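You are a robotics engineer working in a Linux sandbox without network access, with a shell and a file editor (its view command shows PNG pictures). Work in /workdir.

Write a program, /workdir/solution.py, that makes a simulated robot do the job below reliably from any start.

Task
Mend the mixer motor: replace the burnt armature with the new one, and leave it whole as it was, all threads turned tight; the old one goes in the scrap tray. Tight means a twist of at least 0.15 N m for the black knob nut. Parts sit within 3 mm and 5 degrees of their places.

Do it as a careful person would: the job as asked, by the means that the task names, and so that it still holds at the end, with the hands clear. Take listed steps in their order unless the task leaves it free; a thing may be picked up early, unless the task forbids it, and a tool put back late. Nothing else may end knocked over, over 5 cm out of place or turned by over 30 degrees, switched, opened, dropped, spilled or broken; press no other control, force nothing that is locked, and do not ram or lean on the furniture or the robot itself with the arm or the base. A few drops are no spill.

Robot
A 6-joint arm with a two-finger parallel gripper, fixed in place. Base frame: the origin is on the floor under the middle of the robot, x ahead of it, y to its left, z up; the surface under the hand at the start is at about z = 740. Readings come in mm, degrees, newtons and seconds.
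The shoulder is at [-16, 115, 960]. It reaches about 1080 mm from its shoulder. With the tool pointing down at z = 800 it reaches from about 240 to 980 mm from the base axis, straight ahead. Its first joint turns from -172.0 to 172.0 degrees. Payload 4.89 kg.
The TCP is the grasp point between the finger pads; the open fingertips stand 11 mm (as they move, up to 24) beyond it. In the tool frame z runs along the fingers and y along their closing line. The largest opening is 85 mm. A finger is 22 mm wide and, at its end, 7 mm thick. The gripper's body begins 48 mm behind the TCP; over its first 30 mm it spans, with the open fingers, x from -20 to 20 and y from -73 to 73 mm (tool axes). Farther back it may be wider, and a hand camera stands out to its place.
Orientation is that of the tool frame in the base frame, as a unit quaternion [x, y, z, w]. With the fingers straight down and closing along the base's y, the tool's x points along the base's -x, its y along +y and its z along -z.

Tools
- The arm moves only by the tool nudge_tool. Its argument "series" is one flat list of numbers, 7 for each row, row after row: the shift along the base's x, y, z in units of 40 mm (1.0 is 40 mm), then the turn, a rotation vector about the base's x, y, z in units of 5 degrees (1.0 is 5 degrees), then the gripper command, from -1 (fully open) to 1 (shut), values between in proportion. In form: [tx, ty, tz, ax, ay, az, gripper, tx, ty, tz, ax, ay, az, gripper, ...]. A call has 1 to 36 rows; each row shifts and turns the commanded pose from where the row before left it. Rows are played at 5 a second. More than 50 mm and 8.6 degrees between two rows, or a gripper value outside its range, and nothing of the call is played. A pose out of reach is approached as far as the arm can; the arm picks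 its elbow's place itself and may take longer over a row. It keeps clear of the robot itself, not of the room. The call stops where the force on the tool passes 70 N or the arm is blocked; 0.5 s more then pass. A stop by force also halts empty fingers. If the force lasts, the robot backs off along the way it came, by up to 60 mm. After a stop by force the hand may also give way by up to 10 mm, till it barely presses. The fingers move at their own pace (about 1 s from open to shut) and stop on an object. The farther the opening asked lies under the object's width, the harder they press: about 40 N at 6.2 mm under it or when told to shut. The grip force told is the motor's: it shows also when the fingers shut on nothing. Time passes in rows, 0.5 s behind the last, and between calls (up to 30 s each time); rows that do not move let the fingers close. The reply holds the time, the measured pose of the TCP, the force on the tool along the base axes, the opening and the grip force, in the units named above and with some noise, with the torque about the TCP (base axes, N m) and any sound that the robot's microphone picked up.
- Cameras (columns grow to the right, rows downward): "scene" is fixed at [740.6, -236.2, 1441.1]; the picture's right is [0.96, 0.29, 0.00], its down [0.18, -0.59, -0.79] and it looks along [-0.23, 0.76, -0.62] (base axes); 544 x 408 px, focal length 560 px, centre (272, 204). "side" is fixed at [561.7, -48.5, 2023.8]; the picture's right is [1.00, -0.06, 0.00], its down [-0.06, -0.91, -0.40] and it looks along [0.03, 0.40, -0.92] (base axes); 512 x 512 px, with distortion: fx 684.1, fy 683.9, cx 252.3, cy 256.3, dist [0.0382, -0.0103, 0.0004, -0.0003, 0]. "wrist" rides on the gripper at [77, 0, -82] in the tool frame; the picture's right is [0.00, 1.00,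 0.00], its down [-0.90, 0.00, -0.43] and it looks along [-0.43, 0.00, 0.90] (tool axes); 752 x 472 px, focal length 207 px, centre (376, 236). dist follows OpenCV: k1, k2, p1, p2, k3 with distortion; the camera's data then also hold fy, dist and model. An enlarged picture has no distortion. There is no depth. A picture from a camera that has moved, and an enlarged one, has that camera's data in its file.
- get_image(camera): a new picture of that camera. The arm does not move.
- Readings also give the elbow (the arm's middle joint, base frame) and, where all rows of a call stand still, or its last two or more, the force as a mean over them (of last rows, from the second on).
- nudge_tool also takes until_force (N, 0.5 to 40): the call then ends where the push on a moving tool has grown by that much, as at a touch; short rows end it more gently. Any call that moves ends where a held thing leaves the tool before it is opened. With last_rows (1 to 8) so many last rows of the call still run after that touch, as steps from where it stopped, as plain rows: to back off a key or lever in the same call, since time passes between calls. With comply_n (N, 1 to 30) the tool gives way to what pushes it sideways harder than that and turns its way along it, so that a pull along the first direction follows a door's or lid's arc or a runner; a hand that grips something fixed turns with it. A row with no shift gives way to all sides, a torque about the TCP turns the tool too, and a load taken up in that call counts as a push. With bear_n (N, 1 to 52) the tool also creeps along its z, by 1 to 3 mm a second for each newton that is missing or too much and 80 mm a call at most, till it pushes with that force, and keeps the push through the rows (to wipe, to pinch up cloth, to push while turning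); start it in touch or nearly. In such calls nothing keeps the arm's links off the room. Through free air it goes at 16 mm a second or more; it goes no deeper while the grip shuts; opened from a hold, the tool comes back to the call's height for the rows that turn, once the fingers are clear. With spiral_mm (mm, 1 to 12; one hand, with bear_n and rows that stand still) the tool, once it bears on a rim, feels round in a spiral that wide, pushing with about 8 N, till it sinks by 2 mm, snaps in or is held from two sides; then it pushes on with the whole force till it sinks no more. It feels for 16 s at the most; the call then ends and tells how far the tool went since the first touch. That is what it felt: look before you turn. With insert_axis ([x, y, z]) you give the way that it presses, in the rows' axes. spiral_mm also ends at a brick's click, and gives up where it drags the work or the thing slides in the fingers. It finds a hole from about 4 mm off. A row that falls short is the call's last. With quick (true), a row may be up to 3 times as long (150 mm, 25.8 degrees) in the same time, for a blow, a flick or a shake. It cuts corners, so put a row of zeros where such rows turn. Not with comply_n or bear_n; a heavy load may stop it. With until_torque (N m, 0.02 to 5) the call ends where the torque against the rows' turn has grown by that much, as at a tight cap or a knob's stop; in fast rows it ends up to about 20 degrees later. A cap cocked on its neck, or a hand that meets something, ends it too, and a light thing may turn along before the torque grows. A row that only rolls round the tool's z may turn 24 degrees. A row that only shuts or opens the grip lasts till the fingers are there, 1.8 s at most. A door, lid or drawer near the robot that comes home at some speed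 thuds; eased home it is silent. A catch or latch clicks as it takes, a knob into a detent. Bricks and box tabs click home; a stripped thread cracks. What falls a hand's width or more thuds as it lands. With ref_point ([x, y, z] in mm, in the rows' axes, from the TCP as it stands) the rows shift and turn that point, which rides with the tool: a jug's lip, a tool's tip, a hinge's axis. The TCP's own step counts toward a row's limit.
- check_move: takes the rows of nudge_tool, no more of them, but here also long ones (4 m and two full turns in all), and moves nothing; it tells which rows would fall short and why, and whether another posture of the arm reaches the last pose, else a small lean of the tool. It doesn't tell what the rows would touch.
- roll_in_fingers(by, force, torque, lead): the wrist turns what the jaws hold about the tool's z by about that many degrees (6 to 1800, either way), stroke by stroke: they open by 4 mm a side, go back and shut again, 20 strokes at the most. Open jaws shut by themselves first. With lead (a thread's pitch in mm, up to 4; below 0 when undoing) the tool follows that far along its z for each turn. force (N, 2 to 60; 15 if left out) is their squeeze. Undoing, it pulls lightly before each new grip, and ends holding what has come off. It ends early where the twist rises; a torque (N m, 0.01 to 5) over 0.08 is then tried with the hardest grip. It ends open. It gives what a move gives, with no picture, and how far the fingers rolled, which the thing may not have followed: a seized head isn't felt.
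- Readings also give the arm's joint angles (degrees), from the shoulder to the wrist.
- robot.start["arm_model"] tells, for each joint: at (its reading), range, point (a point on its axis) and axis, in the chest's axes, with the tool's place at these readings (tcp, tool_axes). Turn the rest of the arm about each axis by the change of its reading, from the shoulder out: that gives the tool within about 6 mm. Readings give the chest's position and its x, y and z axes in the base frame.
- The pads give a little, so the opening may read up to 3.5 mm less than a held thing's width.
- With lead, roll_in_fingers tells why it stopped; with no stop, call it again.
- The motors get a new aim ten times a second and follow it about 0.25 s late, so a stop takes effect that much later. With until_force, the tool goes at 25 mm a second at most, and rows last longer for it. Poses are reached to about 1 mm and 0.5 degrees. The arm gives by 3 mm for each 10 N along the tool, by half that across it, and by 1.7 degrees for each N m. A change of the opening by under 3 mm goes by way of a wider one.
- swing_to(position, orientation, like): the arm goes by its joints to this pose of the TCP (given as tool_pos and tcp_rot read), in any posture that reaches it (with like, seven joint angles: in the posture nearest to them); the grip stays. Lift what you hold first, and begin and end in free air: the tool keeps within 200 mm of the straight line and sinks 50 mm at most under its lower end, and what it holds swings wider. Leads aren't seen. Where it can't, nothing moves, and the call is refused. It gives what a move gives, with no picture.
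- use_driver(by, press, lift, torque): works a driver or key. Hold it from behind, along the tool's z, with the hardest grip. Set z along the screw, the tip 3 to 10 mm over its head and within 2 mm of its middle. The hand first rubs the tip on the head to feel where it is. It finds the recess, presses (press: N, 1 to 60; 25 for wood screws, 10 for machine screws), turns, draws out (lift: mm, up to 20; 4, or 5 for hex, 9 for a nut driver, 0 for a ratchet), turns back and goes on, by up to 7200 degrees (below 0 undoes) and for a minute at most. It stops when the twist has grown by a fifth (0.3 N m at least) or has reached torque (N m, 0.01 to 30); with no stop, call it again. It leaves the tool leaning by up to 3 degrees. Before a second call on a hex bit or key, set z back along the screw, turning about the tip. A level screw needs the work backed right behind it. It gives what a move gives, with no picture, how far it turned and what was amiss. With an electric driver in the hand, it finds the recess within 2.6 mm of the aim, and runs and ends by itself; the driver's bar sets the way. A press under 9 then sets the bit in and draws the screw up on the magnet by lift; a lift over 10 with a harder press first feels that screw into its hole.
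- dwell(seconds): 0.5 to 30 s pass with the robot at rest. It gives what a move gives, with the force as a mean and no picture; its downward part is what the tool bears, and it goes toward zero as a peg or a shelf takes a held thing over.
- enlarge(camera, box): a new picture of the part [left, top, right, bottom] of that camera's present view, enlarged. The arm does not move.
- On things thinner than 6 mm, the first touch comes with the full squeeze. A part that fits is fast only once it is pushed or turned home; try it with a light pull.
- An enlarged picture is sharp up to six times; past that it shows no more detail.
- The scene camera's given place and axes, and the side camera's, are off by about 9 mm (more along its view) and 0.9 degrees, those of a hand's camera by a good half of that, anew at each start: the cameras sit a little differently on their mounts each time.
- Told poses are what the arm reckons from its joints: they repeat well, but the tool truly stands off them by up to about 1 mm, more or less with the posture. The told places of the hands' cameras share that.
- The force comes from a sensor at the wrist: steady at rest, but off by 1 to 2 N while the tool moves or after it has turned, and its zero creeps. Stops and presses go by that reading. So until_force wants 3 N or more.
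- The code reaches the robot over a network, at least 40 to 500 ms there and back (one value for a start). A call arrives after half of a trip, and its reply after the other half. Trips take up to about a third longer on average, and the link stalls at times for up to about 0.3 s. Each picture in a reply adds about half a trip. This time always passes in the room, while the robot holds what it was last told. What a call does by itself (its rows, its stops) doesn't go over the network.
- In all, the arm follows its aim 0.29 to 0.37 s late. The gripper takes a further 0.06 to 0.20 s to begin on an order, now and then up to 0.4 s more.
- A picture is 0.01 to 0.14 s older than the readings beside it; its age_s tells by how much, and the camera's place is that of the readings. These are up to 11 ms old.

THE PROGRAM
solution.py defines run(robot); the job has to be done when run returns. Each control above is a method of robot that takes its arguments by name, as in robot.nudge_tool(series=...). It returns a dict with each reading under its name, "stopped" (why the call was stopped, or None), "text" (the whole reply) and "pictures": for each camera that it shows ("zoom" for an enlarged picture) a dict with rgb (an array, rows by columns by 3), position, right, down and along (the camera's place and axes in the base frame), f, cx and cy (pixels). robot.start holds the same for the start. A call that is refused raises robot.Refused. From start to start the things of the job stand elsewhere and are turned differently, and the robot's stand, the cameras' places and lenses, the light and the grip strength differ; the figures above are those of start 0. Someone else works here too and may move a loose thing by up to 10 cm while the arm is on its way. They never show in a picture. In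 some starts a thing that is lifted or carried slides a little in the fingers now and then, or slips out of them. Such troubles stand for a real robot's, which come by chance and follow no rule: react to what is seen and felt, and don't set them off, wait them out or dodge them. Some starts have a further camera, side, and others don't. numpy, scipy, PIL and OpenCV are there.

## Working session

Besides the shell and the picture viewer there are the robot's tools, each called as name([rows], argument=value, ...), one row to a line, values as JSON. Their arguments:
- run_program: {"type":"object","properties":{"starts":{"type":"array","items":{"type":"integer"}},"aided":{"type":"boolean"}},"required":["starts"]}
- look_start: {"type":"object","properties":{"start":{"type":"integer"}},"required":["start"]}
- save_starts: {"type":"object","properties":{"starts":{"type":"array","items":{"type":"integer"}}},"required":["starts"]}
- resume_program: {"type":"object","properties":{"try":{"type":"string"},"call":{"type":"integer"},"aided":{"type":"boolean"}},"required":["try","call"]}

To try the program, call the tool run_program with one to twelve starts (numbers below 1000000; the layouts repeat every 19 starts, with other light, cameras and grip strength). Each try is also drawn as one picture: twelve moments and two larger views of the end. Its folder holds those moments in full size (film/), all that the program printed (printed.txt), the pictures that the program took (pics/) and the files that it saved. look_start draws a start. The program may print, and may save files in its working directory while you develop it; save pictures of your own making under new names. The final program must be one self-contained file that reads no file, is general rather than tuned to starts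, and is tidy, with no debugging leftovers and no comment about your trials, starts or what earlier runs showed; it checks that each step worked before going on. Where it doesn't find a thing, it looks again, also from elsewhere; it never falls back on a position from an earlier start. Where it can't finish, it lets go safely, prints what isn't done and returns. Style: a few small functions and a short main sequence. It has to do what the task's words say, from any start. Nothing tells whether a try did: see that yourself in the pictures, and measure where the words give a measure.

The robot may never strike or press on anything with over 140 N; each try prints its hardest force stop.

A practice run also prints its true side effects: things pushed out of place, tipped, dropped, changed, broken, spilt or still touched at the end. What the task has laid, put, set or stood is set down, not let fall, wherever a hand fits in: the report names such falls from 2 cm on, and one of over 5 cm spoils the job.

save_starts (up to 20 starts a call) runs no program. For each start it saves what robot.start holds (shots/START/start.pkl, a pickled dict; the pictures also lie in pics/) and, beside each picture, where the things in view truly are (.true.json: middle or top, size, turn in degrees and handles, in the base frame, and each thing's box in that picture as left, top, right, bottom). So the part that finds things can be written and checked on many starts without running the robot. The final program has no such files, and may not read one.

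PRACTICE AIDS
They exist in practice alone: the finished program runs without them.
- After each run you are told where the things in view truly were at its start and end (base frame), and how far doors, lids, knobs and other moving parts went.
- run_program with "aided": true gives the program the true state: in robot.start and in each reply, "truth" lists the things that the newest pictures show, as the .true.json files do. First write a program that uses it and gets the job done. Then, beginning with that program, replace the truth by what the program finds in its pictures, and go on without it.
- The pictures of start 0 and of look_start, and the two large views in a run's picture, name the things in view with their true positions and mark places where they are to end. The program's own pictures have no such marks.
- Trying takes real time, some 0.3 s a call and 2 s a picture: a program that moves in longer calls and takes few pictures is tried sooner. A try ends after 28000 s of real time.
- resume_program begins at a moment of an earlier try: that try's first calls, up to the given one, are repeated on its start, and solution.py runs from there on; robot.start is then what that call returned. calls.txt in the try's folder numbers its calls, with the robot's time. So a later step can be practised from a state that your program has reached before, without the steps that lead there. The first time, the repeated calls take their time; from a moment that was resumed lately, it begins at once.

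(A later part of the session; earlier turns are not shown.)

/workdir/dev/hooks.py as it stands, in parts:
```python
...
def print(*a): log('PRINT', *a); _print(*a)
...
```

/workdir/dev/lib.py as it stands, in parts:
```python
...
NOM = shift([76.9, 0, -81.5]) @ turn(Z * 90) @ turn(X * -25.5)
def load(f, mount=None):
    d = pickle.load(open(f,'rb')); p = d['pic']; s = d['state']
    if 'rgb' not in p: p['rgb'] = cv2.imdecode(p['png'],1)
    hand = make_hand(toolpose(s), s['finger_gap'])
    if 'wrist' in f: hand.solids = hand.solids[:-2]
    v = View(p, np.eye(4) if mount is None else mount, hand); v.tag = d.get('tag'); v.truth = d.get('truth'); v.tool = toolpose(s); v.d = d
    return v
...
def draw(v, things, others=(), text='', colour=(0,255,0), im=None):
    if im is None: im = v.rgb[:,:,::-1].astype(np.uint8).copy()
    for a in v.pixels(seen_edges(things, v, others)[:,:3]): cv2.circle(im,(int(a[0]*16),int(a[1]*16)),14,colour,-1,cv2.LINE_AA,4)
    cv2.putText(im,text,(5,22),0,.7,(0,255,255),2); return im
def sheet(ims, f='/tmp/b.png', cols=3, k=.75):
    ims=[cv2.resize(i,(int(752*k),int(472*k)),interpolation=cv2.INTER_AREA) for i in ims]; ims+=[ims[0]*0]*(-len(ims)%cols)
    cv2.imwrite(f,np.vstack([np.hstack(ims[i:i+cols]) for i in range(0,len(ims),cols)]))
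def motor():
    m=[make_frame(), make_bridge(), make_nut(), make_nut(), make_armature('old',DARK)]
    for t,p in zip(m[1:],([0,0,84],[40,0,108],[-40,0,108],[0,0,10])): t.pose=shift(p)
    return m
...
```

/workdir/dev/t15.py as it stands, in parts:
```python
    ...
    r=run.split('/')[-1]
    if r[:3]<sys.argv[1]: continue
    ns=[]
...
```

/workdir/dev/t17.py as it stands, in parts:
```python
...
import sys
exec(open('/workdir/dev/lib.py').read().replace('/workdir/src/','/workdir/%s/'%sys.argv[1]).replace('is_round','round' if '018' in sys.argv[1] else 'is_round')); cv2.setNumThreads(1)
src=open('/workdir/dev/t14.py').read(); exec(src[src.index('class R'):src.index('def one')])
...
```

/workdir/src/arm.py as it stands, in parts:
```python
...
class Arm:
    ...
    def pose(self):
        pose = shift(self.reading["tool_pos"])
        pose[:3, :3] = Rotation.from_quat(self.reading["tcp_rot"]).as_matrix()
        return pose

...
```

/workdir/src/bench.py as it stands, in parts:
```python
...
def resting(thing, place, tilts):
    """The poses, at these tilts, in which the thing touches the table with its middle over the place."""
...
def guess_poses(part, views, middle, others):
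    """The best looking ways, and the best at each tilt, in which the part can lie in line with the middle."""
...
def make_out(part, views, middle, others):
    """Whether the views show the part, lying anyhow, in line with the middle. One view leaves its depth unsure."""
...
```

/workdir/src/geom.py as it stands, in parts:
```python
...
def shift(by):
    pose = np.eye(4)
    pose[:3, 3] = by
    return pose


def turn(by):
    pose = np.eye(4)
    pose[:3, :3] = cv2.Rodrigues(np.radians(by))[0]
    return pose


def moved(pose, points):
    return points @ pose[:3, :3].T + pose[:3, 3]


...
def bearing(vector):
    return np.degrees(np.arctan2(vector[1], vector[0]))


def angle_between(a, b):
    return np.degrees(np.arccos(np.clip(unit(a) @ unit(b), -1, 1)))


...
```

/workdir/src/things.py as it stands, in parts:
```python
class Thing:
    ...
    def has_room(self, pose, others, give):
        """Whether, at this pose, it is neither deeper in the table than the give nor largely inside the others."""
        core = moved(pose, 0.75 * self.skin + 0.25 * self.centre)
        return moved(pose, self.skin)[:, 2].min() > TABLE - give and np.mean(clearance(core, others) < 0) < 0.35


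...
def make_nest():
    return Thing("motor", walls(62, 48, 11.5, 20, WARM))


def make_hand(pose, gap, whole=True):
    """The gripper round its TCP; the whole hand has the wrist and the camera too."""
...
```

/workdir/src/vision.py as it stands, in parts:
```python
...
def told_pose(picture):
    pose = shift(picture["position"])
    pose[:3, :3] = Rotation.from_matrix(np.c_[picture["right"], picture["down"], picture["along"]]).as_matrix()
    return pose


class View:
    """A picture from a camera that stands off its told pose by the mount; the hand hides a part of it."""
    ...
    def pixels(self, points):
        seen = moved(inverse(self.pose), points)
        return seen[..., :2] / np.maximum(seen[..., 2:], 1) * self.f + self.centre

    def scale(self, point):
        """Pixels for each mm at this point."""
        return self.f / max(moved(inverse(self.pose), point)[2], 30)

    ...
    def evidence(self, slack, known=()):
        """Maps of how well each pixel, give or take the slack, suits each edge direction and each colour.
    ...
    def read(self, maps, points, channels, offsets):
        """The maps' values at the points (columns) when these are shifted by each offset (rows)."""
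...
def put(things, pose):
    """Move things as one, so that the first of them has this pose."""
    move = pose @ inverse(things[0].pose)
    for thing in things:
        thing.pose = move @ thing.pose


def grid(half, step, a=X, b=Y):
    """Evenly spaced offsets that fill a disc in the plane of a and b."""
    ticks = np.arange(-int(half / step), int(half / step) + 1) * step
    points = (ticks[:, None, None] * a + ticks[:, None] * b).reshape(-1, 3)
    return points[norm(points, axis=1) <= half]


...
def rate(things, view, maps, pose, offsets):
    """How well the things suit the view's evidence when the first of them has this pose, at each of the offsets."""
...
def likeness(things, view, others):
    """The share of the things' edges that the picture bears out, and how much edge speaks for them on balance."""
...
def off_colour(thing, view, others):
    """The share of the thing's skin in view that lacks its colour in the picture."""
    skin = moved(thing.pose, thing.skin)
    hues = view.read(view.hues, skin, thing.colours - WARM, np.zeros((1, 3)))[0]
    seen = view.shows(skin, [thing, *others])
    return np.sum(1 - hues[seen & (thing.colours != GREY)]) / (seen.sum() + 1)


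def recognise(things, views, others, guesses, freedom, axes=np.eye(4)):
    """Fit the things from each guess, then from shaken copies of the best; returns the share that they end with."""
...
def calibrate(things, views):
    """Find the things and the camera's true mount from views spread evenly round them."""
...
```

```bash
cd /workdir && cat dev/pic.py dev/spy.py dev/hooks.py; cat runs/026_start69/pics/014_zoom.json; ls runs/026_start69; cat src/geom.py | head -50; nproc
```

```text
"""pic.py RUN:call,call ... : the program's own pictures by call number (plain runs)"""
import sys,glob,cv2,numpy as np
ims=[]
for a in sys.argv[1:]:
    run,ns=a.split(':'); calls=[int(l.split()[0]) for l in open(f'/workdir/runs/{run}/calls.txt') if 'enlarge' in l]
    fs=sorted(glob.glob(f'/workdir/runs/{run}/pics/*_zoom.png'),key=lambda f:int(f.split('/')[-1].split('_')[0])); m=dict(zip(calls,fs))
    if '-' in ns: lo,hi=map(int,ns.split('-')); ns=[c for c in m if lo<=c<=hi]
    else: ns=map(int,ns.split(','))
    for n in ns:
        im=cv2.resize(cv2.imread(m[n]),(376,236),interpolation=cv2.INTER_AREA); cv2.putText(im,f'{run[9:]}:{n}',(4,16),0,.5,(0,255,255),1); ims.append(im)
    print(run,len(calls),len(fs))
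ims+=[ims[0]*0]*(-len(ims)%4); cv2.imwrite('/tmp/b.png',np.vstack([np.hstack(ims[i:i+4]) for i in range(0,len(ims),4)]))


import pickle
np.set_printoptions(precision=2, suppress=True, linewidth=200)
def log(*a):
    with open('log.txt', 'a') as f: f.write(' '.join(map(str, a)) + '\n')
class Spy:
    """development wrapper: logs calls, saves pictures with the state and (aided) the truth"""
    def __init__(s, robot):
        s.r = robot; s.start = robot.start; s.Refused = robot.Refused; s.state = robot.start; s.n = 0
    def __getattr__(s, name):
        def call(**k):
            r = getattr(s.r, name)(**k); s.n += 1
            if 'tool_pos' in r:
                s.state = r
                known = ('clock', 'tool_pos', 'tcp_rot', 'ft_force', 'wrist_torque', 'finger_gap', 'grasp_force', 'joint', 'elbow', 'chest', 'stopped', 'mean')
                T = np.eye(4); T[:3, :3] = Rotation.from_quat(r['tcp_rot']).as_matrix(); h, l = heading_and_lean(T)
                log(s.n, name[:5], len(k.get('series', [])) // 7, {a: b for a, b in k.items() if a != 'series'} or '', 't', r['clock'], r['tool_pos'], 'h%.0f l%.1f' % (h, norm(l)), 'F', r['ft_force'], 'Tz', r['wrist_torque'][2], 'gap', r['finger_gap'], r['grasp_force'], 'j7', r['joint angles'][-1], (r['stopped'] or '')[:110].split(';')[0], [x for x in r['text'].split('\n') if not x.startswith(known)] or '')
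            for c, p in r.get('pictures', {}).items():
                s.truth = r.get('truth') or []
                q = {a: b for a, b in p.items() if a != 'rgb'}; q['png'] = cv2.imencode('.png', p['rgb'])[1]
                pickle.dump(dict(pic=q, state={a: b for a, b in s.state.items() if a not in ('pictures', 'truth')}, truth=r.get('truth'), tag=s.tag), open(f"z{s.n:03d}_{k['camera']}.pkl", 'wb'))
                log(s.n, ' pic', k['camera'], s.tag, [(t['name'][:5], *map(int, t['centre']), int(t['yaw']), t['tilt']) for t in r.get('truth', []) if 0] or '')
            return r
        return call
    tag = ''


_run, _recognise, _calibrate, _do, _print = run, recognise, calibrate, Repair.attempt, print
SPY = []
def pp(P): return '%s tilt %.1f yaw %.1f' % (P[:3, 3].round(1), angle_between(Z, P[:3, 2]), bearing(P[:3, 0]))
def vs(t):
    c = sorted([q for q in SPY[0].truth if t.name in q['name'] and 'centre' in q], key=lambda q: norm(t.middle - q['centre']))
    return '%s tilt %.1f' % (t.middle.round(), angle_between(Z, t.pose[:3, 2])) + (' err %s t%s' % ((t.middle - c[0]['centre']).round(1), c[0]['tilt']) if c else '')
def print(*a): log('PRINT', *a); _print(*a)
def recognise(things, views, others, guesses, freedom, axes=np.eye(4)):
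    was = things[0].pose
    r = _recognise(things, views, others, guesses, freedom, axes); t = things[0]
    extra = ''
    if freedom is IN_THE_FINGERS:
        pads = axes @ shift(PADS * Z); d = inverse(pads) @ t.pose @ inverse(was) @ pads; extra = 'slide %s %s' % (d[:3, 3].round(1), rotvec(d).round(1))
    log('   SEE', SPY[0].n, t.name, '%.2f' % r, vs(t), extra)
    pickle.dump(dict(mount=views[0].mount, things=[(t.name, t.pose) for t in things], others=[(t.name, t.pose) for t in others], was=was, r=r), open('s%03d.pkl' % SPY[0].n, 'wb'))
    return r
def calibrate(things, views):
    r = _calibrate(things, views); log('   CAL %.2f' % r, pp(things[0].pose), views[0].mount[:3, 3], rotvec(views[0].mount)); return r
def _logged_do(self, step, *things):
    log('STEP', step.__name__, [t.name for t in things], 'frame', pp(self.frame.pose))
    pickle.dump(dict(mount=self.bench.mount, things=[(t.name, t.pose) for t in self.bench.things]), open('state%03d.pkl' % SPY[0].n, 'wb'))
    return _do(self, step, *things)
Repair.attempt = _logged_do
def run(robot):
    SPY.append(Spy(robot)); _run(SPY[0])
_confirm = Bench.confirm
def confirm(self, things, middle):
    r = _confirm(self, things, middle); log('   CONFIRM', r, middle.round(), vs(things[0])); return r
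Bench.confirm = confirm
{"position": [556.0, 654.1, 997.7], "right": [0.9966, -0.0815, -0.0002], "down": [-0.0734, -0.899, 0.4319], "along": [-0.0354, -0.4303, -0.9019], "f": 623.1, "cx": 440.6, "cy": 297.6, "age_s": 0.053}calls.txt
film
film.png
pics
printed.txt
solution.py
"""Mend the mixer motor: knob nuts and bearing bridge off, burnt armature into the scrap tray, new armature in,
bridge and nuts back on, nuts tight.

Each thing is modelled by a few blocks and drums, and is found by laying the model's edges on those of the pictures.
A step that goes wrong raises a Mishap; the part is then looked for anew and the step is tried again.
Lengths are in mm, angles in degrees, forces in N; a pose is a 4 x 4 matrix.
"""
import functools
import itertools

import cv2
import numpy as np
from numpy.linalg import inv as inverse, norm
from scipy.spatial.distance import cdist
from scipy.spatial.transform import Rotation

X, Y, Z = np.eye(3)
TABLE = 740.0               # height of the table top
STUDS = (40, -40)           # the studs' places along the motor's x
PITCH, THREAD = 0.8, 5.0    # the studs' pitch, and how far a nut runs down on its thread
TIGHT = 0.35                # N m that the nuts are turned to, well over the 0.15 that count as tight
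PADS = 15.7                 # how far beyond the TCP a part is held
SPREAD = 14                 # how much wider than a part the fingers open
ROOMS = (5, 0.5)            # clearance round the hand: wished for, and least
STEEPEST = 63               # the hand's largest lean
ATTEMPTS, SEARCHES = 10, 2  # mishaps, and fruitless searches, after which a step is given up


# ---------------------------------------------------------------- poses

def shift(by):
    pose = np.eye(4)
    pose[:3, 3] = by
    return pose


def turn(by):
    pose = np.eye(4)
    pose[:3, :3] = cv2.Rodrigues(np.radians(by))[0]
    return pose


def moved(pose, points):
    return points @ pose[:3, :3].T + pose[:3, 3]


def rotvec(pose):
    return Rotation.from_matrix(pose[:3, :3]).as_rotvec(degrees=True)


2
```

```bash
cd /workdir && cat dev/fast.py dev/chaos.py; cat src/arm.py; sed -n 50,134p src/geom.py
```

```text
_roll = roll
def roll(bench, by, torque):
    arm, sign, turned = bench.arm, np.sign(by), 0
    def spin(to, lead=0, **k):
        d = to - arm.reading['joint angles'][-1]; n = int(abs(d) / 23.9) + 1
        arm.play([shift(-Z * lead * d * t / 360) @ turn_at(arm.aim, -d * t) for t in np.arange(1, n + 1) / n], **k); return abs(d)
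    def turn_at(p, d): return p @ turn(Z * -d)
    for i in range(6):
        arm.grip(36); spin(-sign * 158); arm.grip(0); turned += spin(sign * 158, PITCH)
    arm.grip(36); spin(0)
    why, more = _roll(bench, by, torque)
    return why, turned + more


# practice only: let go of a carried part near the motor, to exercise the recovery code
_hop, CH = Bench.hop, {}
def hop(self, goal):
    rng = CH.setdefault('rng', np.random.default_rng(int(self.camera['rgb'].sum())))
    if self.held and CH.get(self.held, 0) < 1 and rng.random() < 0.6:
        motor = [t for t in self.things if t.name == 'motor frame'][0].middle; play = self.arm.play; want = rng.uniform(25, 100)
        def cut(poses, **k):
            d = np.array([norm((moved(p @ self.in_hand, self.held.centre) - motor)[:2]) for p in poses]); i = abs(d - want).argmin()
            if abs(d[i] - want) > 15: return play(poses, **k)
            CH[self.held] = CH.get(self.held, 0) + 1; play(poses[:i + 1], **k); self.arm.opening = 50; play([self.arm.aim]); raise Mishap('practice drop at %.0f' % d[i])
        self.arm.play = cut
        try: return _hop(self, goal)
        finally: del self.arm.play
    return _hop(self, goal)
Bench.hop = hop


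# ---------------------------------------------------------------- the arm

class Mishap(Exception):
    """A step did not work out; it may be tried again."""


class Lost(Mishap):
    """A search of the whole table did not turn a thing up."""


def hand_pose(position, heading, lean=(0, 0, 0)):
    """Fingers down, the hand camera looking along the heading, then leaned by a level rotation vector."""
    return shift(position) @ turn(lean) @ turn(Z * heading) @ turn(Y * 180)


def heading_and_lean(pose):
    """The inverse of hand_pose."""
    lean = unit(np.cross(-Z, pose[:3, 2])) * angle_between(-Z, pose[:3, 2])
    return bearing(-(turn(-lean) @ pose)[:3, 0]), lean


class Arm:
    """The newest reading, and the pose (aim) and opening that the robot is told."""

    def __init__(self, robot):
        self.robot, self.reading, self.model = robot, robot.start, robot.start["arm_model"]
        self.chest = shift(self.reading["chest position"])
        self.chest[:3, :3] = np.transpose(self.reading["chest axes"])
        self.base = moved(self.chest, np.array(self.model["point"][0]))
        self.aim, self.opening = self.pose, self.gap

    @property
    def pose(self):
        pose = shift(self.reading["tool_pos"])
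        pose[:3, :3] = Rotation.from_quat(self.reading["tcp_rot"]).as_matrix()
        return pose

    @property
    def gap(self):
        return self.reading["finger_gap"]

    @property
    def pinching(self):
        return self.gap > 4 and self.reading["grasp_force"] > 5

    def wrist_turn(self, pose):
        """Roughly the last joint's angle at this pose."""
        return wrap(bearing(pose[:3, 3] - self.base) - 11 - heading_and_lean(pose)[0])

    def reaches(self, pose):
        """Whether the arm gets there with some room left in every joint."""
        model, goal = self.model, inverse(self.chest) @ pose
        home = shift(model["tcp"])
        home[:3, :3] = np.transpose(model["tool_axes"])
        joints, (low, high) = np.array(model["at"]), np.transpose(model["range"])
        joints[0], joints[-1] = bearing(pose[:3, 3] - self.base) - 11, self.wrist_turn(pose)
        room = np.minimum(10, (high - low) / 2)
        for _ in range(20):
            chain, hinges = np.eye(4), []
            for point, axis, angle in zip(np.array(model["point"]), np.array(model["axis"]), joints - model["at"]):
                hinges.append((moved(chain, point), chain[:3, :3] @ axis))
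                chain = chain @ shift(point) @ turn(axis * angle) @ shift(-point)
            tool = chain @ home
            error = np.r_[goal[:3, 3] - tool[:3, 3], 200 * np.radians(rotvec(goal @ inverse(tool)))]
            if norm(error) < 0.5:
                return True
            slopes = np.array([np.r_[np.cross(axis, tool[:3, 3] - point), 200 * axis] for point, axis in hinges])
            step = np.degrees(np.linalg.solve(slopes @ slopes.T + 50 * np.eye(len(joints)), slopes @ error))
            joints = np.clip(joints + step * min(1, 25 / abs(step).max()), low + room, high - room)
        return False

    def path(self, start, end, step=45.0):
        """Poses, one a row, along a straight line; the wrist turns the way that its range allows."""
        (h0, lean0), (h1, lean1) = heading_and_lean(start), heading_and_lean(end)
        rough = self.wrist_turn(start) - self.wrist_turn(end)
        sweep = rough + wrap(h1 - h0 - rough)
        way = end[:3, 3] - start[:3, 3]
        rows = int(max(norm(way) / step, (abs(sweep) + norm(lean1 - lean0)) / 8.4)) + 1
        return [hand_pose(start[:3, 3] + t * way, h0 + t * sweep, lean0 + t * (lean1 - lean0))
                for t in np.arange(1, rows + 1) / rows]

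    def play(self, poses, **options):
        """Go through the poses; True if a force or a torque ended the move early."""
        for rows in (poses[first:first + 36] for first in range(0, len(poses), 36)):
            series = [[*(end - start)[:3, 3] / 40, *rotvec(end @ inverse(start)) / 5, max(1 - self.opening / 42.5, -1)]
                      for start, end in zip([self.aim, *rows], rows)]
            self.reading = self.robot.nudge_tool(series=np.round(series, 5).ravel().tolist(), **options)
            stopped, short = self.reading["stopped"], "out of reach" in self.reading["text"]
            self.aim = self.pose if stopped or short or "bear_n" in options else rows[-1]
            if short or stopped and "asked" not in stopped and "bear_n" not in options:
                raise Mishap(stopped or "a pose was out of reach")
            if stopped:
                return True
        return False

    def go(self, *waypoints, step=45.0, **options):
        """Play the straight lines through the waypoints, in rows of at most this step."""
        legs = zip((self.aim, *waypoints), waypoints)
        return self.play([pose for start, end in legs for pose in self.path(start, end, step)], **options)

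    def settle(self, pose, within=0.5):
        """Go to a pose near by and take out what the joints leave over."""
        for _ in range(4):
            self.go(pose)
            off, twist = self.pose[:3, 3] - pose[:3, 3], rotvec(self.pose @ inverse(pose))
            if norm(off[:2]) < within and norm(twist) < 0.4:
                return
            self.aim = shift(pose[:3, 3] + 0.7 * off) @ turn(0.7 * twist) @ shift(-pose[:3, 3]) @ pose

    def grip(self, opening):
        self.opening = opening
        self.play([self.aim])

def unit(vectors):
    return vectors / (np.linalg.norm(vectors, axis=-1, keepdims=True) + 1e-12)


def wrap(angle):
    return (angle + 180) % 360 - 180


def bearing(vector):
    return np.degrees(np.arctan2(vector[1], vector[0]))


def angle_between(a, b):
    return np.degrees(np.arccos(np.clip(unit(a) @ unit(b), -1, 1)))


# ---------------------------------------------------------------- shapes

DIRECTIONS = 12  # a picture's evidence has one map for each edge direction, then one for each colour
WARM, RED, DARK, GREY = range(DIRECTIONS, DIRECTIONS + 4)
RAYS = unit(np.random.default_rng(0).normal(size=(4000, 3)))


def ring(x, y, z, radius):
    """Points of a level circle, each with its tangent."""
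    a = np.linspace(0, 2 * np.pi, int(16 + 2 * radius), endpoint=False)
    return np.c_[x + radius * np.cos(a), y + radius * np.sin(a), z + 0 * a, -np.sin(a), np.cos(a), 0 * a]


def line(a, b):
    """Points of a straight edge, each with its tangent."""
    points = np.linspace(a, b, int(5 + norm(b - a) / 3))[1:-1]
    return np.c_[points, np.tile(unit(b - a), (len(points), 1))]


class Solid:
    """A convex body: its bounding planes, its sharp edges and points strewn over its skin."""

    def __init__(self, middle, half, normals, offsets, edges, colour, cone=None):
        self.planes = np.c_[normals, -offsets - normals @ middle]
        rays = RAYS[:int(20 + half @ np.roll(half, 1) / 4)] * half
        self.skin = middle + rays / (rays @ normals.T / offsets).max(1, keepdims=True)
        self.edges, self.colour, self.cone = np.vstack(edges), colour, cone

    def outline(self, eye):
        """The sharp edges and, for a round body, the two lines that bound it as seen from the eye."""
        if self.cone is None:
            return self.edges
        foot, top, r0, r1 = self.cone
        sight = eye - foot
        cosine = (r0 + (r1 - r0) * sight[2] / (top - foot)[2]) / (norm(sight[:2]) + 1e-9)
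        if abs(cosine) >= 1:
            return self.edges
        sides = [turn(Z * (bearing(sight) + s * np.degrees(np.arccos(cosine))))[:3, 0] for s in (1, -1)]
        return np.vstack([self.edges] + [line(foot + r0 * side, top + r1 * side) for side in sides])

    def hides(self, points, eye):
        """For each point, whether the body stands between it and the eye."""
        here = points @ self.planes[:, :3].T + self.planes[:, 3] + 0.15
        there = self.planes @ np.r_[eye, 1] + 0.15
        cross = here / (here - there + 1e-12)
        enter = np.where(here > 0, np.where(there > 0, 2, cross), 0).max(1)
        leave = np.where((here <= 0) & (there > 0), cross, 1).min(1)
        return enter < leave

    def distance(self, points):
        return (points @ self.planes[:, :3].T + self.planes[:, 3]).max(1)


def block(xs, ys, zs, colour=GREY):
    corners = np.array(list(itertools.product(xs, ys, zs)), float)
    half = np.ptp(corners, axis=0) / 2
    edges = [line(a, b) for a, b in itertools.combinations(corners, 2) if (a != b).sum() == 1]
    return Solid(corners.mean(0), half, np.r_[np.eye(3), -np.eye(3)], np.r_[half, half], edges, colour)


def drum(zs, radii, colour=GREY, x=0.0):
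    """An upright cylinder or, with two radii, a cone."""
    (z0, z1), (r0, r1) = zs, np.broadcast_to(radii, 2)
    foot, top, radius = np.array([x, 0, z0]), np.array([x, 0, z1]), (r0 + r1) / 2
    sides = unit(ring(0, 0, (r0 - r1) / (z1 - z0), 1)[:, :3])
    offsets = np.r_[0.985 * radius * norm(sides[:, :2], axis=1), (z1 - z0) / 2, (z1 - z0) / 2]
    return Solid((foot + top) / 2, np.array([radius, radius, (z1 - z0) / 2]), np.vstack([sides, Z, -Z]), offsets,
                 [ring(x, 0, z0, r0), ring(x, 0, z1, r1)], colour, (foot, top, r0, r1))
```

```bash
cd /workdir && cat > dev/t18.py <<'EOF'
"""replay start 69's close looks from a plain run"""
exec(open('/workdir/dev/lib.py').read()); cv2.setNumThreads(1)
run='026_start69'
calls=[int(l.split()[0]) for l in open(f'/workdir/runs/{run}/calls.txt') if 'enlarge' in l]
fs=sorted(glob.glob(f'/workdir/runs/{run}/pics/*_zoom.png'),key=lambda f:int(f.split('/')[-1].split('_')[0])); m=dict(zip(calls,fs))
mount=np.eye(4)
def V(n,gap=85):
    p=json.load(open(m[n][:-3]+'json')); p['rgb']=cv2.imread(m[n])[:,:,::-1]
    return View(p,mount,make_hand(told_pose(p)@inverse(NOM),gap,False))
M=motor(); put(M,shift([539,595,740])@turn(Z*-45))
print('cal',calibrate(M,[V(n) for n in (11,13,15,17)]),M[0].pose[:3,3],mount[:3,3])
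nest=make_nest(); nest.pose=M[0].pose
n1,n2=M[2],M[3]; n1.pose=shift([458,494,740]); others=[nest,M[0],M[1],M[4],n1]
if __name__=='__main__':
    ims=[]
    for a,b in ((60,62),(75,77)):
        mid=np.array([500,493,752.]); views=[]
        for n in (a,b):
            views.append(V(n)); ok=make_out(n2,views,mid,others); mid=n2.middle
            print(n,ok,[round(likeness([n2],w,others)[0],2) for w in views],[round(off_colour(n2,w,others),2) for w in views],n2.has_room(n2.pose,others,4),mid,angle_between(Z,n2.pose[:3,2]),moved(n2.pose,n2.skin)[:,2].min())
        ims+=[draw(w,[n2],others) for w in views]
    sheet(ims,cols=2,k=1)
EOF
export OMP_NUM_THREADS=1 OPENBLAS_NUM_THREADS=1; python dev/t18.py
```

```text
cal 0.9003021480255439 [538.83 595.44 740.  ] [-1.11  4.09 -3.61]
60 True [np.float64(0.53)] [np.float64(0.09)] True [515.94 494.22 767.2 ] 123.10383924480975 752.4269308294063
62 False [np.float64(0.57), np.float64(0.62)] [np.float64(0.06), np.float64(0.06)] False [527.41 496.97 747.74] 86.50273285034166 735.9968143702844
75 True [np.float64(0.54)] [np.float64(0.16)] True [516.54 495.58 770.99] 120.80040534327901 756.2346271516559
77 False [np.float64(0.58), np.float64(0.56)] [np.float64(0.09), np.float64(0.1)] True [531.99 495.91 751.03] 141.603324960278 736.6751070730402
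```

View /tmp/b.png

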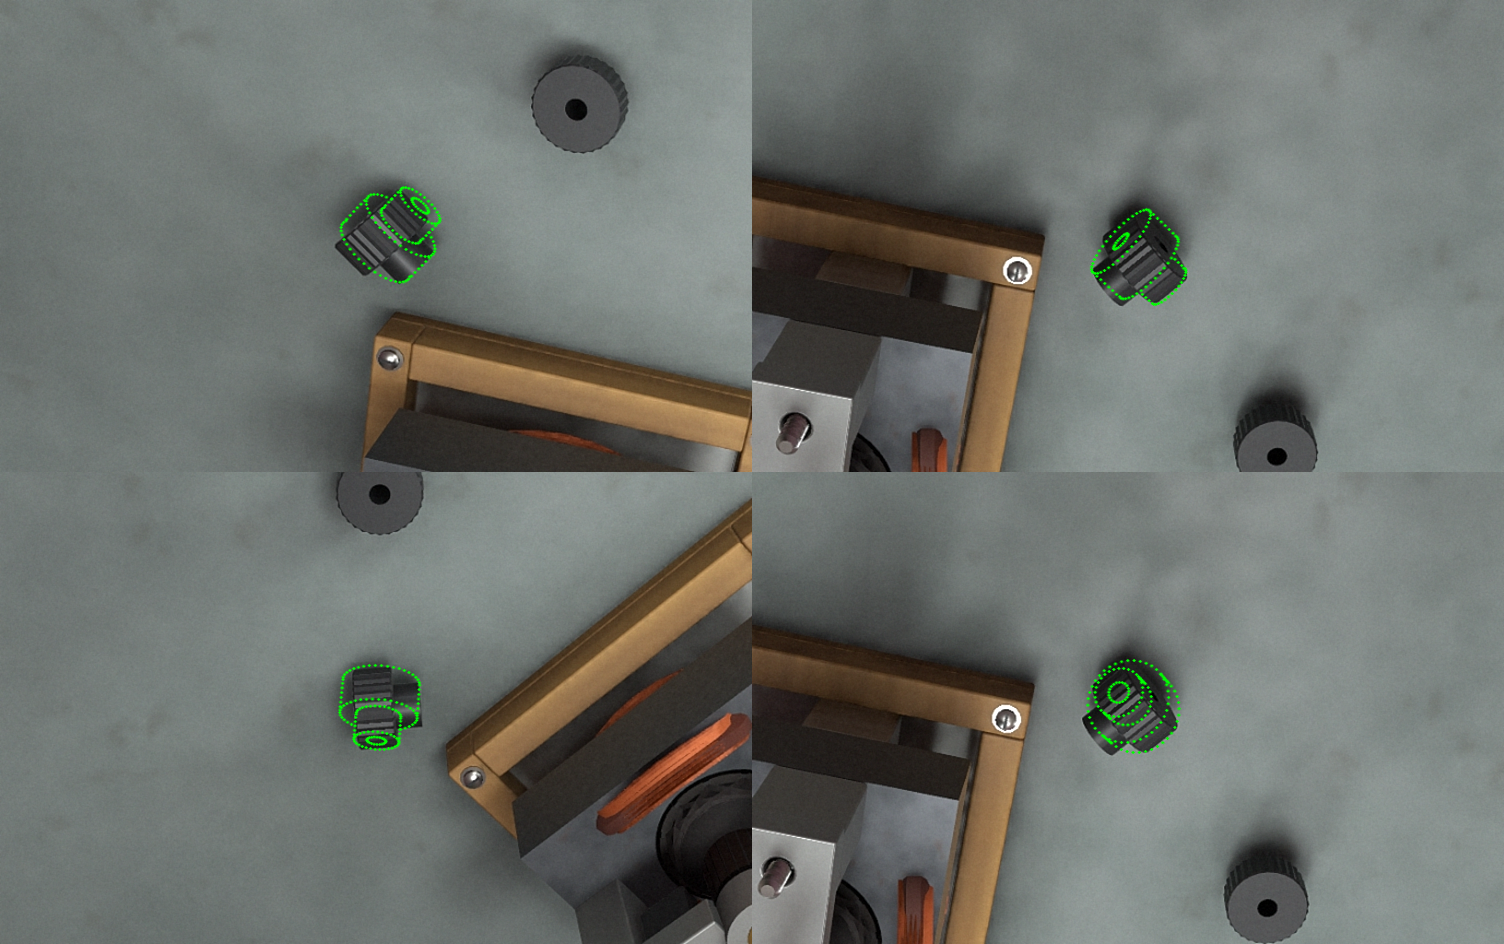

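```bash
cd /workdir && sed -n '130,400p' runs/026_start69/calls.txt | awk '{printf "%s:%s ", $1, substr($4,1,1)}'; python dev/pic.py 026_start69:111-160
```

```text
130:n 131:e 132:e 133:n 134:e 135:e 136:e 137:n 138:e 139:e 140:n 141:e 142:e 143:e 144:e 145:e 146:n 147:e 148:e 149:n 150:e 151:e 152:e 153:n 154:e 155:e 156:n 157:e 158:e 159:n 160:e 161:e 162:n 163:e 164:e 165:e 166:n 167:e 168:e 169:e 170:n 171:e 172:e 173:n 174:e 175:e 176:n 177:e 178:n 179:e 180:e 181:e 182:n 183:e 184:e 185:e 186:n 187:e 188:e 189:n 190:e 191:e 192:e 193:n 194:e 195:e 196:e 197:e 198:e 199:e 200:n 201:e 202:e 203:e 204:n 205:e 206:e 207:e 208:e 209:e 210:e 211:n 212:e 213:e 214:n 215:e 216:e 217:e 218:n 219:e 220:e 221:n 222:e 223:e 224:e 225:e 226:e 227:g 228:n 229:e 230:e 231:e 232:n 233:e 234:e 235:n 236:e 237:e 238:n 239:e 240:e 241:e 242:e 243:n 244:e 245:n 246:e 247:e 248:n 249:e 250:e 251:e 252:e 253:n 254:e 255:e 256:n 257:e 258:e 259:e 260:e 261:n 262:e 263:e 264:e 265:n 266:e 267:e 268:n 269:e 270:e 271:e 272:n 273:e 274:e 275:e 276:n 277:e 278:n 279:e 280:e 281:e 282:e 283:e 284:e 285:e 286:n 287:e 288:e 289:e 290:e 291:e 292:e 293:e 294:e 295:n 296:e 297:e 298:e 299:n 300:e 301:e 302:e 303:e 304:n 305:e 306:e 307:e 308:n 309:n 310:e 311:e 312:n 313:e 314:e 315:e 316:n 317:e 318:e 319:e 320:e 321:e 322:n 323:e 324:e 325:n 326:e 327:e 328:n 329:e 330:e 331:e 332:n 333:e 334:e 335:n 336:e 337:e 338:n 339:e 340:e 341:e 342:e 343:n 344:e 345:e 346:e 347:e 348:e 349:n 350:e 351:n 352:e 353:e 354:e 355:n 356:e 357:e 358:e 359:e 360:n 361:e 362:e 363:e 364:n 365:e 366:e 367:e 368:e 369:e 370:e 371:n 372:e 373:e 374:e 375:n 376:e 377:e 378:e 379:e 380:e 381:e 382:n 383:e 384:e 385:n 386:e 387:e 388:e 389:n 390:e 391:e 392:n 393:e 394:e 395:e 396:n 397:e 398:e 399:n 400:e 026_start69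 320 320
```

View /tmp/b.png

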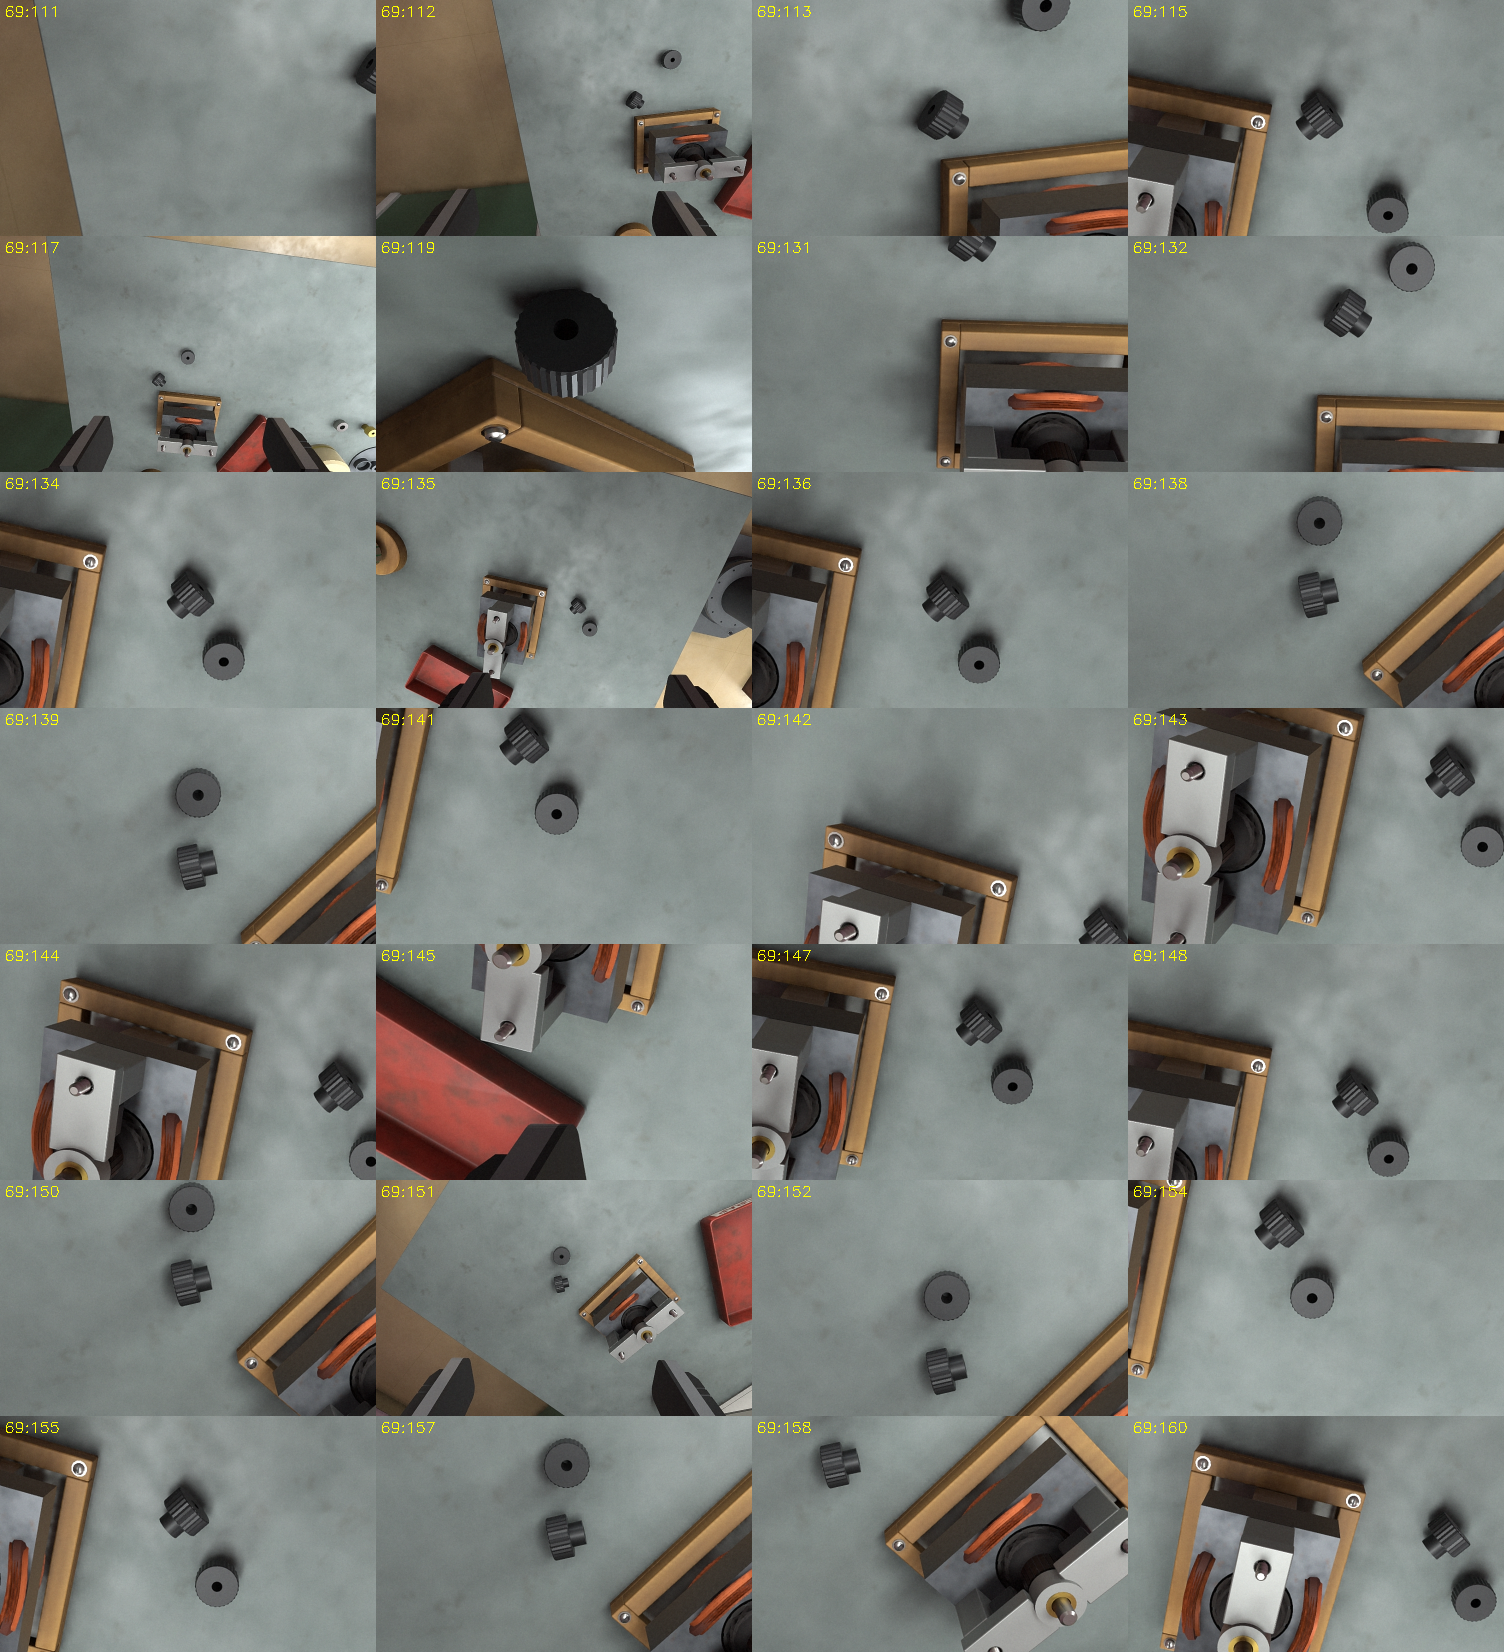

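```bash
cd /workdir && cat > /tmp/a.py <<'EOF'
__name__='x'; exec(open('/workdir/dev/t18.py').read())
ims=[]
for (a,b),mid0 in (((60,62),(528,497,752)),((75,77),(528,497,752)),((132,134),(500,493,752)),((136,138),(500,493,752)),((148,150),(500,493,752)),((155,157),(500,493,752))):
    views=[V(a),V(b)]; mid=np.array(mid0,float)
    for k in (1,2):
        ok=make_out(n2,views[:k],mid,others); mid=n2.middle
        print(a,k,ok,np.array([likeness([n2],w,others) for w in views[:k]]).ravel(),mid,'%.0f %.0f'%(angle_between(Z,n2.pose[:3,2]),bearing(n2.pose[:3,2])))
    R=lambda P,st=1.9:sum(rate([n2],w,w.evidence(max(2,st*w.scale(P[:3,3]))),P,np.zeros((1,3)))[0] for w in views)
    print('   rate',R(n2.pose),R(n2.pose,1.2))
    g=[shift(o)@p for p in resting(n2,np.array(mid0,float),[90*X]) for o in grid(4,2)]
    r=recognise([n2],views,others,g,(5,5,1,1,1,12)); P=n2.pose
    print('   true',np.array([likeness([n2],w,others) for w in views]).ravel(),n2.middle,'%.0f %.0f'%(angle_between(Z,n2.pose[:3,2]),bearing(n2.pose[:3,2])),'rate',R(P),R(P,1.2))
    G=guess_poses(n2,views,mid,others); print('   guesses',[('%.0f/%.0f/%.1f'%(angle_between(Z,p[:3,2]),bearing(p[:3,2]),R(p))) for p in G])
    n2.pose=P
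    for w in views:
        c=w.pixels(n2.middle).astype(int); im=draw(w,[n2],others); x,y=np.clip(c,(100,63),(650,408)); ims.append(im[y-63:y+63,x-100:x+100])
sheet(ims,cols=4,k=.5)
EOF
export OMP_NUM_THREADS=1 OPENBLAS_NUM_THREADS=1; python /tmp/a.py
```

```text
cal 0.9003021480255439 [538.83 595.44 740.  ] [-1.11  4.09 -3.61]
60 1 True [ 0.73 13.8 ] [531.96 497.55 750.34] 94 -179
60 2 False [0.61 9.61 0.61 8.48] [527.32 497.01 747.79] 87 11
   rate 6.60628849347548 6.659158106963112
   true [ 0.91 16.16  0.85 16.79] [529.7  499.07 752.28] 89 -84 rate 6.52220974023116 7.199422130497558
   guesses ['90/10/6.3', '180/-90/6.2', '150/170/6.0', '150/10/5.9', '150/30/5.9', '30/10/5.9', '180/-90/5.8', '30/30/5.8', '90/10/6.3', '120/10/5.6', '58/10/5.7', '30/10/5.9', '150/170/6.0', '0/0/5.4', '180/-90/6.2']
75 1 True [ 0.69 12.02] [533.19 496.29 748.88] 94 179
75 2 False [0.56 7.01 0.55 7.96] [531.88 496.19 749.76] 143 175
   rate 6.167886304020847 5.965209847724744
   true [ 0.92 15.98  0.91 19.16] [529.79 498.99 751.95] 89 -84 rate 6.544181042141834 7.477745029368721
   guesses ['90/10/6.2', '150/30/5.9', '150/170/5.9', '180/-90/5.9', '180/-90/5.8', '150/10/5.6', '30/30/5.8', '58/10/5.6', '90/10/6.2', '120/170/5.4', '58/10/5.6', '30/30/5.8', '150/30/5.9', '0/0/5.1', '180/-90/5.9']
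132 1 True [0.62 9.15] [501.   491.79 747.92] 57 19
132 2 False [0.51 5.49 0.56 7.13] [499.89 490.85 750.73] 125 30
   rate 6.436972380508941 6.325209838695384
   true [ 0.86 17.96  0.82 16.51] [500.79 492.86 753.36] 87 -79 rate 7.006008488250707 7.633713210157315
   guesses ['150/30/6.8', '150/10/6.5', '150/-170/6.3', '120/30/6.4', '58/-170/6.2', '58/10/6.2', '150/170/6.1', '180/-90/6.0', '90/10/5.8', '120/30/6.4', '58/-170/6.2', '30/10/5.7', '0/0/5.1', '150/30/6.8', '180/-90/6.0']
136 1 True [ 0.65 10.02] [500.7  493.28 749.46] 53 -174
136 2 False [0.61 8.75 0.62 8.68] [501.98 491.59 753.77] 53 -176
   rate 6.225644792774716 6.256549936292269
   true [ 0.86 17.37  0.88 14.95] [500.27 493.39 751.92] 89 -79 rate 6.661766745578422 7.399153076025273
   guesses ['180/-90/6.1', '58/-170/6.1', '150/30/6.0', '90/10/5.9', '58/30/5.9', '58/10/5.9', '150/170/5.8', '150/-170/5.9', '90/10/5.9', '120/10/5.6', '58/-170/6.1', '30/30/5.8', '150/30/6.0', '0/0/5.3', '180/-90/6.1']
148 1 True [0.62 8.97] [499.68 490.6  751.38] 86 17
148 2 False [0.56 6.73 0.57 5.77] [498.39 490.5  747.99] 83 14
   rate 6.245594670560685 6.164895663662569
   true [ 0.87 18.02  0.85 13.95] [500.52 493.35 752.13] 88 -79 rate 6.634848139621658 7.356886070102391
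   guesses ['180/-90/6.0', '150/30/5.9', '90/10/5.9', '58/30/5.8', '150/10/5.7', '58/10/5.6', '58/-170/5.6', '150/-170/5.6', '90/10/5.9', '120/-170/5.4', '58/30/5.8', '30/30/5.5', '150/30/5.9', '0/0/5.0', '180/-90/6.0']
155 1 True [0.6  8.93] [499.06 490.2  748.18] 120 22
155 2 False [0.58 7.97 0.54 7.09] [499.2  490.   749.19] 120 23
   rate 6.5407034416764205 6.656471209691796
   true [ 0.89 18.26  0.9  15.51] [500.5  493.14 751.82] 89 -79 rate 6.599216475539411 7.388647804319561
   guesses ['150/-170/6.3', '58/30/6.1', '180/-90/6.0', '150/30/6.0', '58/10/6.0', '58/-170/5.8', '150/-150/5.9', '150/10/5.9', '90/-170/5.8', '58/30/6.1', '120/-170/5.8', '30/30/5.7', '150/-170/6.3', '0/0/4.9', '180/-90/6.0']
```

View /tmp/b.png

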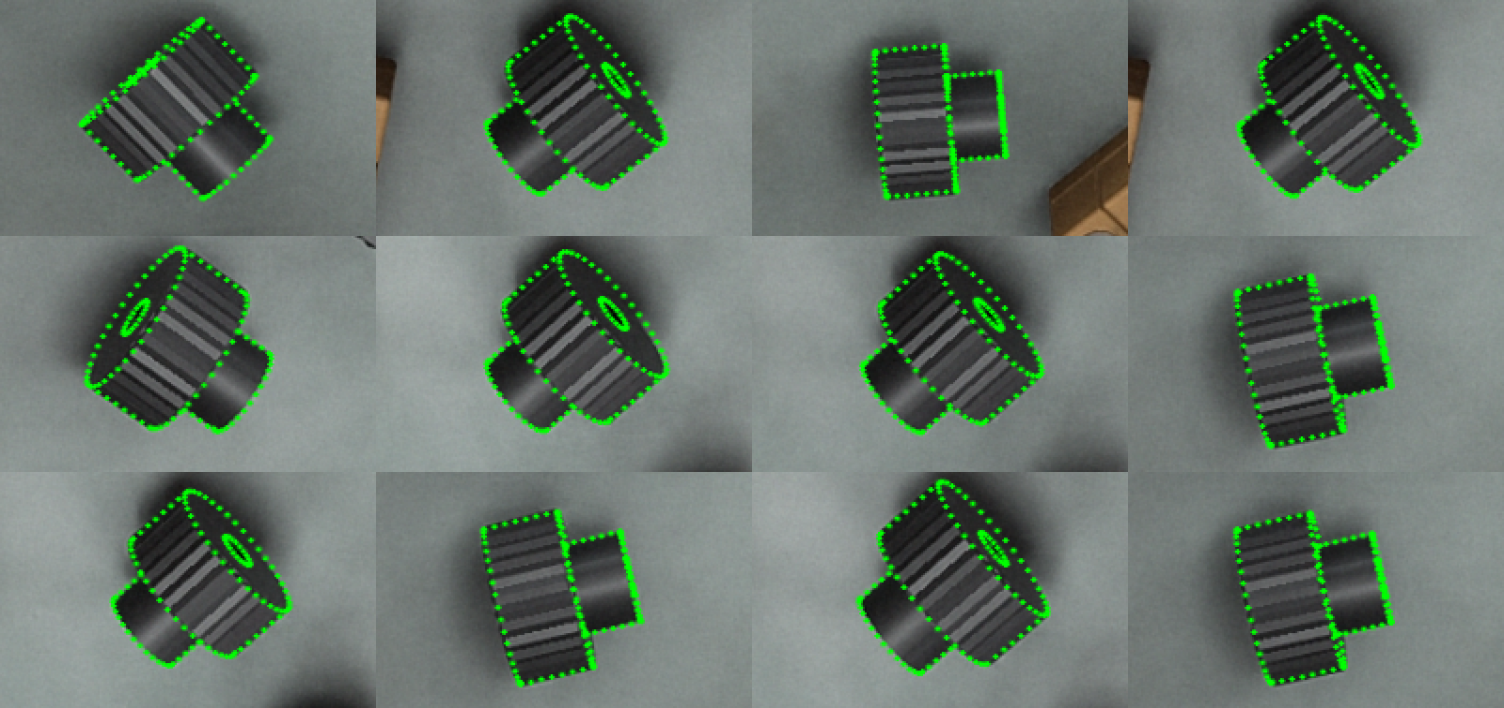

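```bash
cd /workdir && cp -r src dev/src_v3 && cat dev/sub.py && export OMP_NUM_THREADS=1 OPENBLAS_NUM_THREADS=1; time python dev/t15.py 016 > /tmp/t15_old.txt 2>&1; grep -c . /tmp/t15_old.txt; grep '^\*\*' /tmp/t15_old.txt; tail -3 /tmp/t15_old.txt
```

```text
def sub(f,*pairs):
    s=open(f).read()
    for a,b in pairs:
        if isinstance(a,tuple):
            i=s.index(a[0]); j=s.index(a[1],i) if a[1] else len(s); s=s[:i]+b+s[j:]
        else:
            assert a in s,(f,a); s=s.replace(a,b)
    open(f,'w').write(s)
5
    for l in open(run+'/log.txt'):
             ~~~~^^^^^^^^^^^^^^^^
FileNotFoundError: [Errno 2] No such file or directory: '/workdir/runs/019_start26/log.txt'
real	0m5.144s
user	0m1.828s
sys	0m0.391s
```

```bash
cd /workdir && sed -i "s/if r\[:3\]<sys.argv\[1\]: continue/if r[:3]<sys.argv[1] or not os.path.exists(run+'\/log.txt'): continue/" dev/t15.py && export OMP_NUM_THREADS=1 OPENBLAS_NUM_THREADS=1; time python dev/t15.py 016 > /tmp/t15_old.txt 2>&1; grep -c . /tmp/t15_old.txt; grep '^\*\*' /tmp/t15_old.txt; tail -1 /tmp/t15_old.txt; grep 'knob.*T' /tmp/t15_old.txt
```

```text
Still running in the background as job /tmp/bash_jobs.1000/66116acd06d7 (pid 8641).
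```

```bash
ps aux | grep t15 | head; cd /workdir; grep -c CONFIRM runs/01[6-9]*/log.txt runs/02*/log.txt 2>/dev/null | awk -F: '{s+=$2} END {print s}'
```

```text
agent     9168  0.0  0.0   4320  2644 ?        S    14:10   0:00 grep t15
1945
```

```bash
cd /workdir; cat /tmp/bash_jobs.1000/66116acd06d7/rc /tmp/bash_jobs.1000/66116acd06d7/stdout 2>&1 | head -70; ps aux | grep t15 | head -4; cmp solution.py dev/solution_v3.py && echo same; diff -r src dev/src_v3 && echo srcsame
```

```text
cat: /tmp/bash_jobs.1000/66116acd06d7/rc: No such file or directory
agent     9193  0.0  0.0   4320  2700 ?        S    14:14   0:00 grep t15
same
srcsame
```

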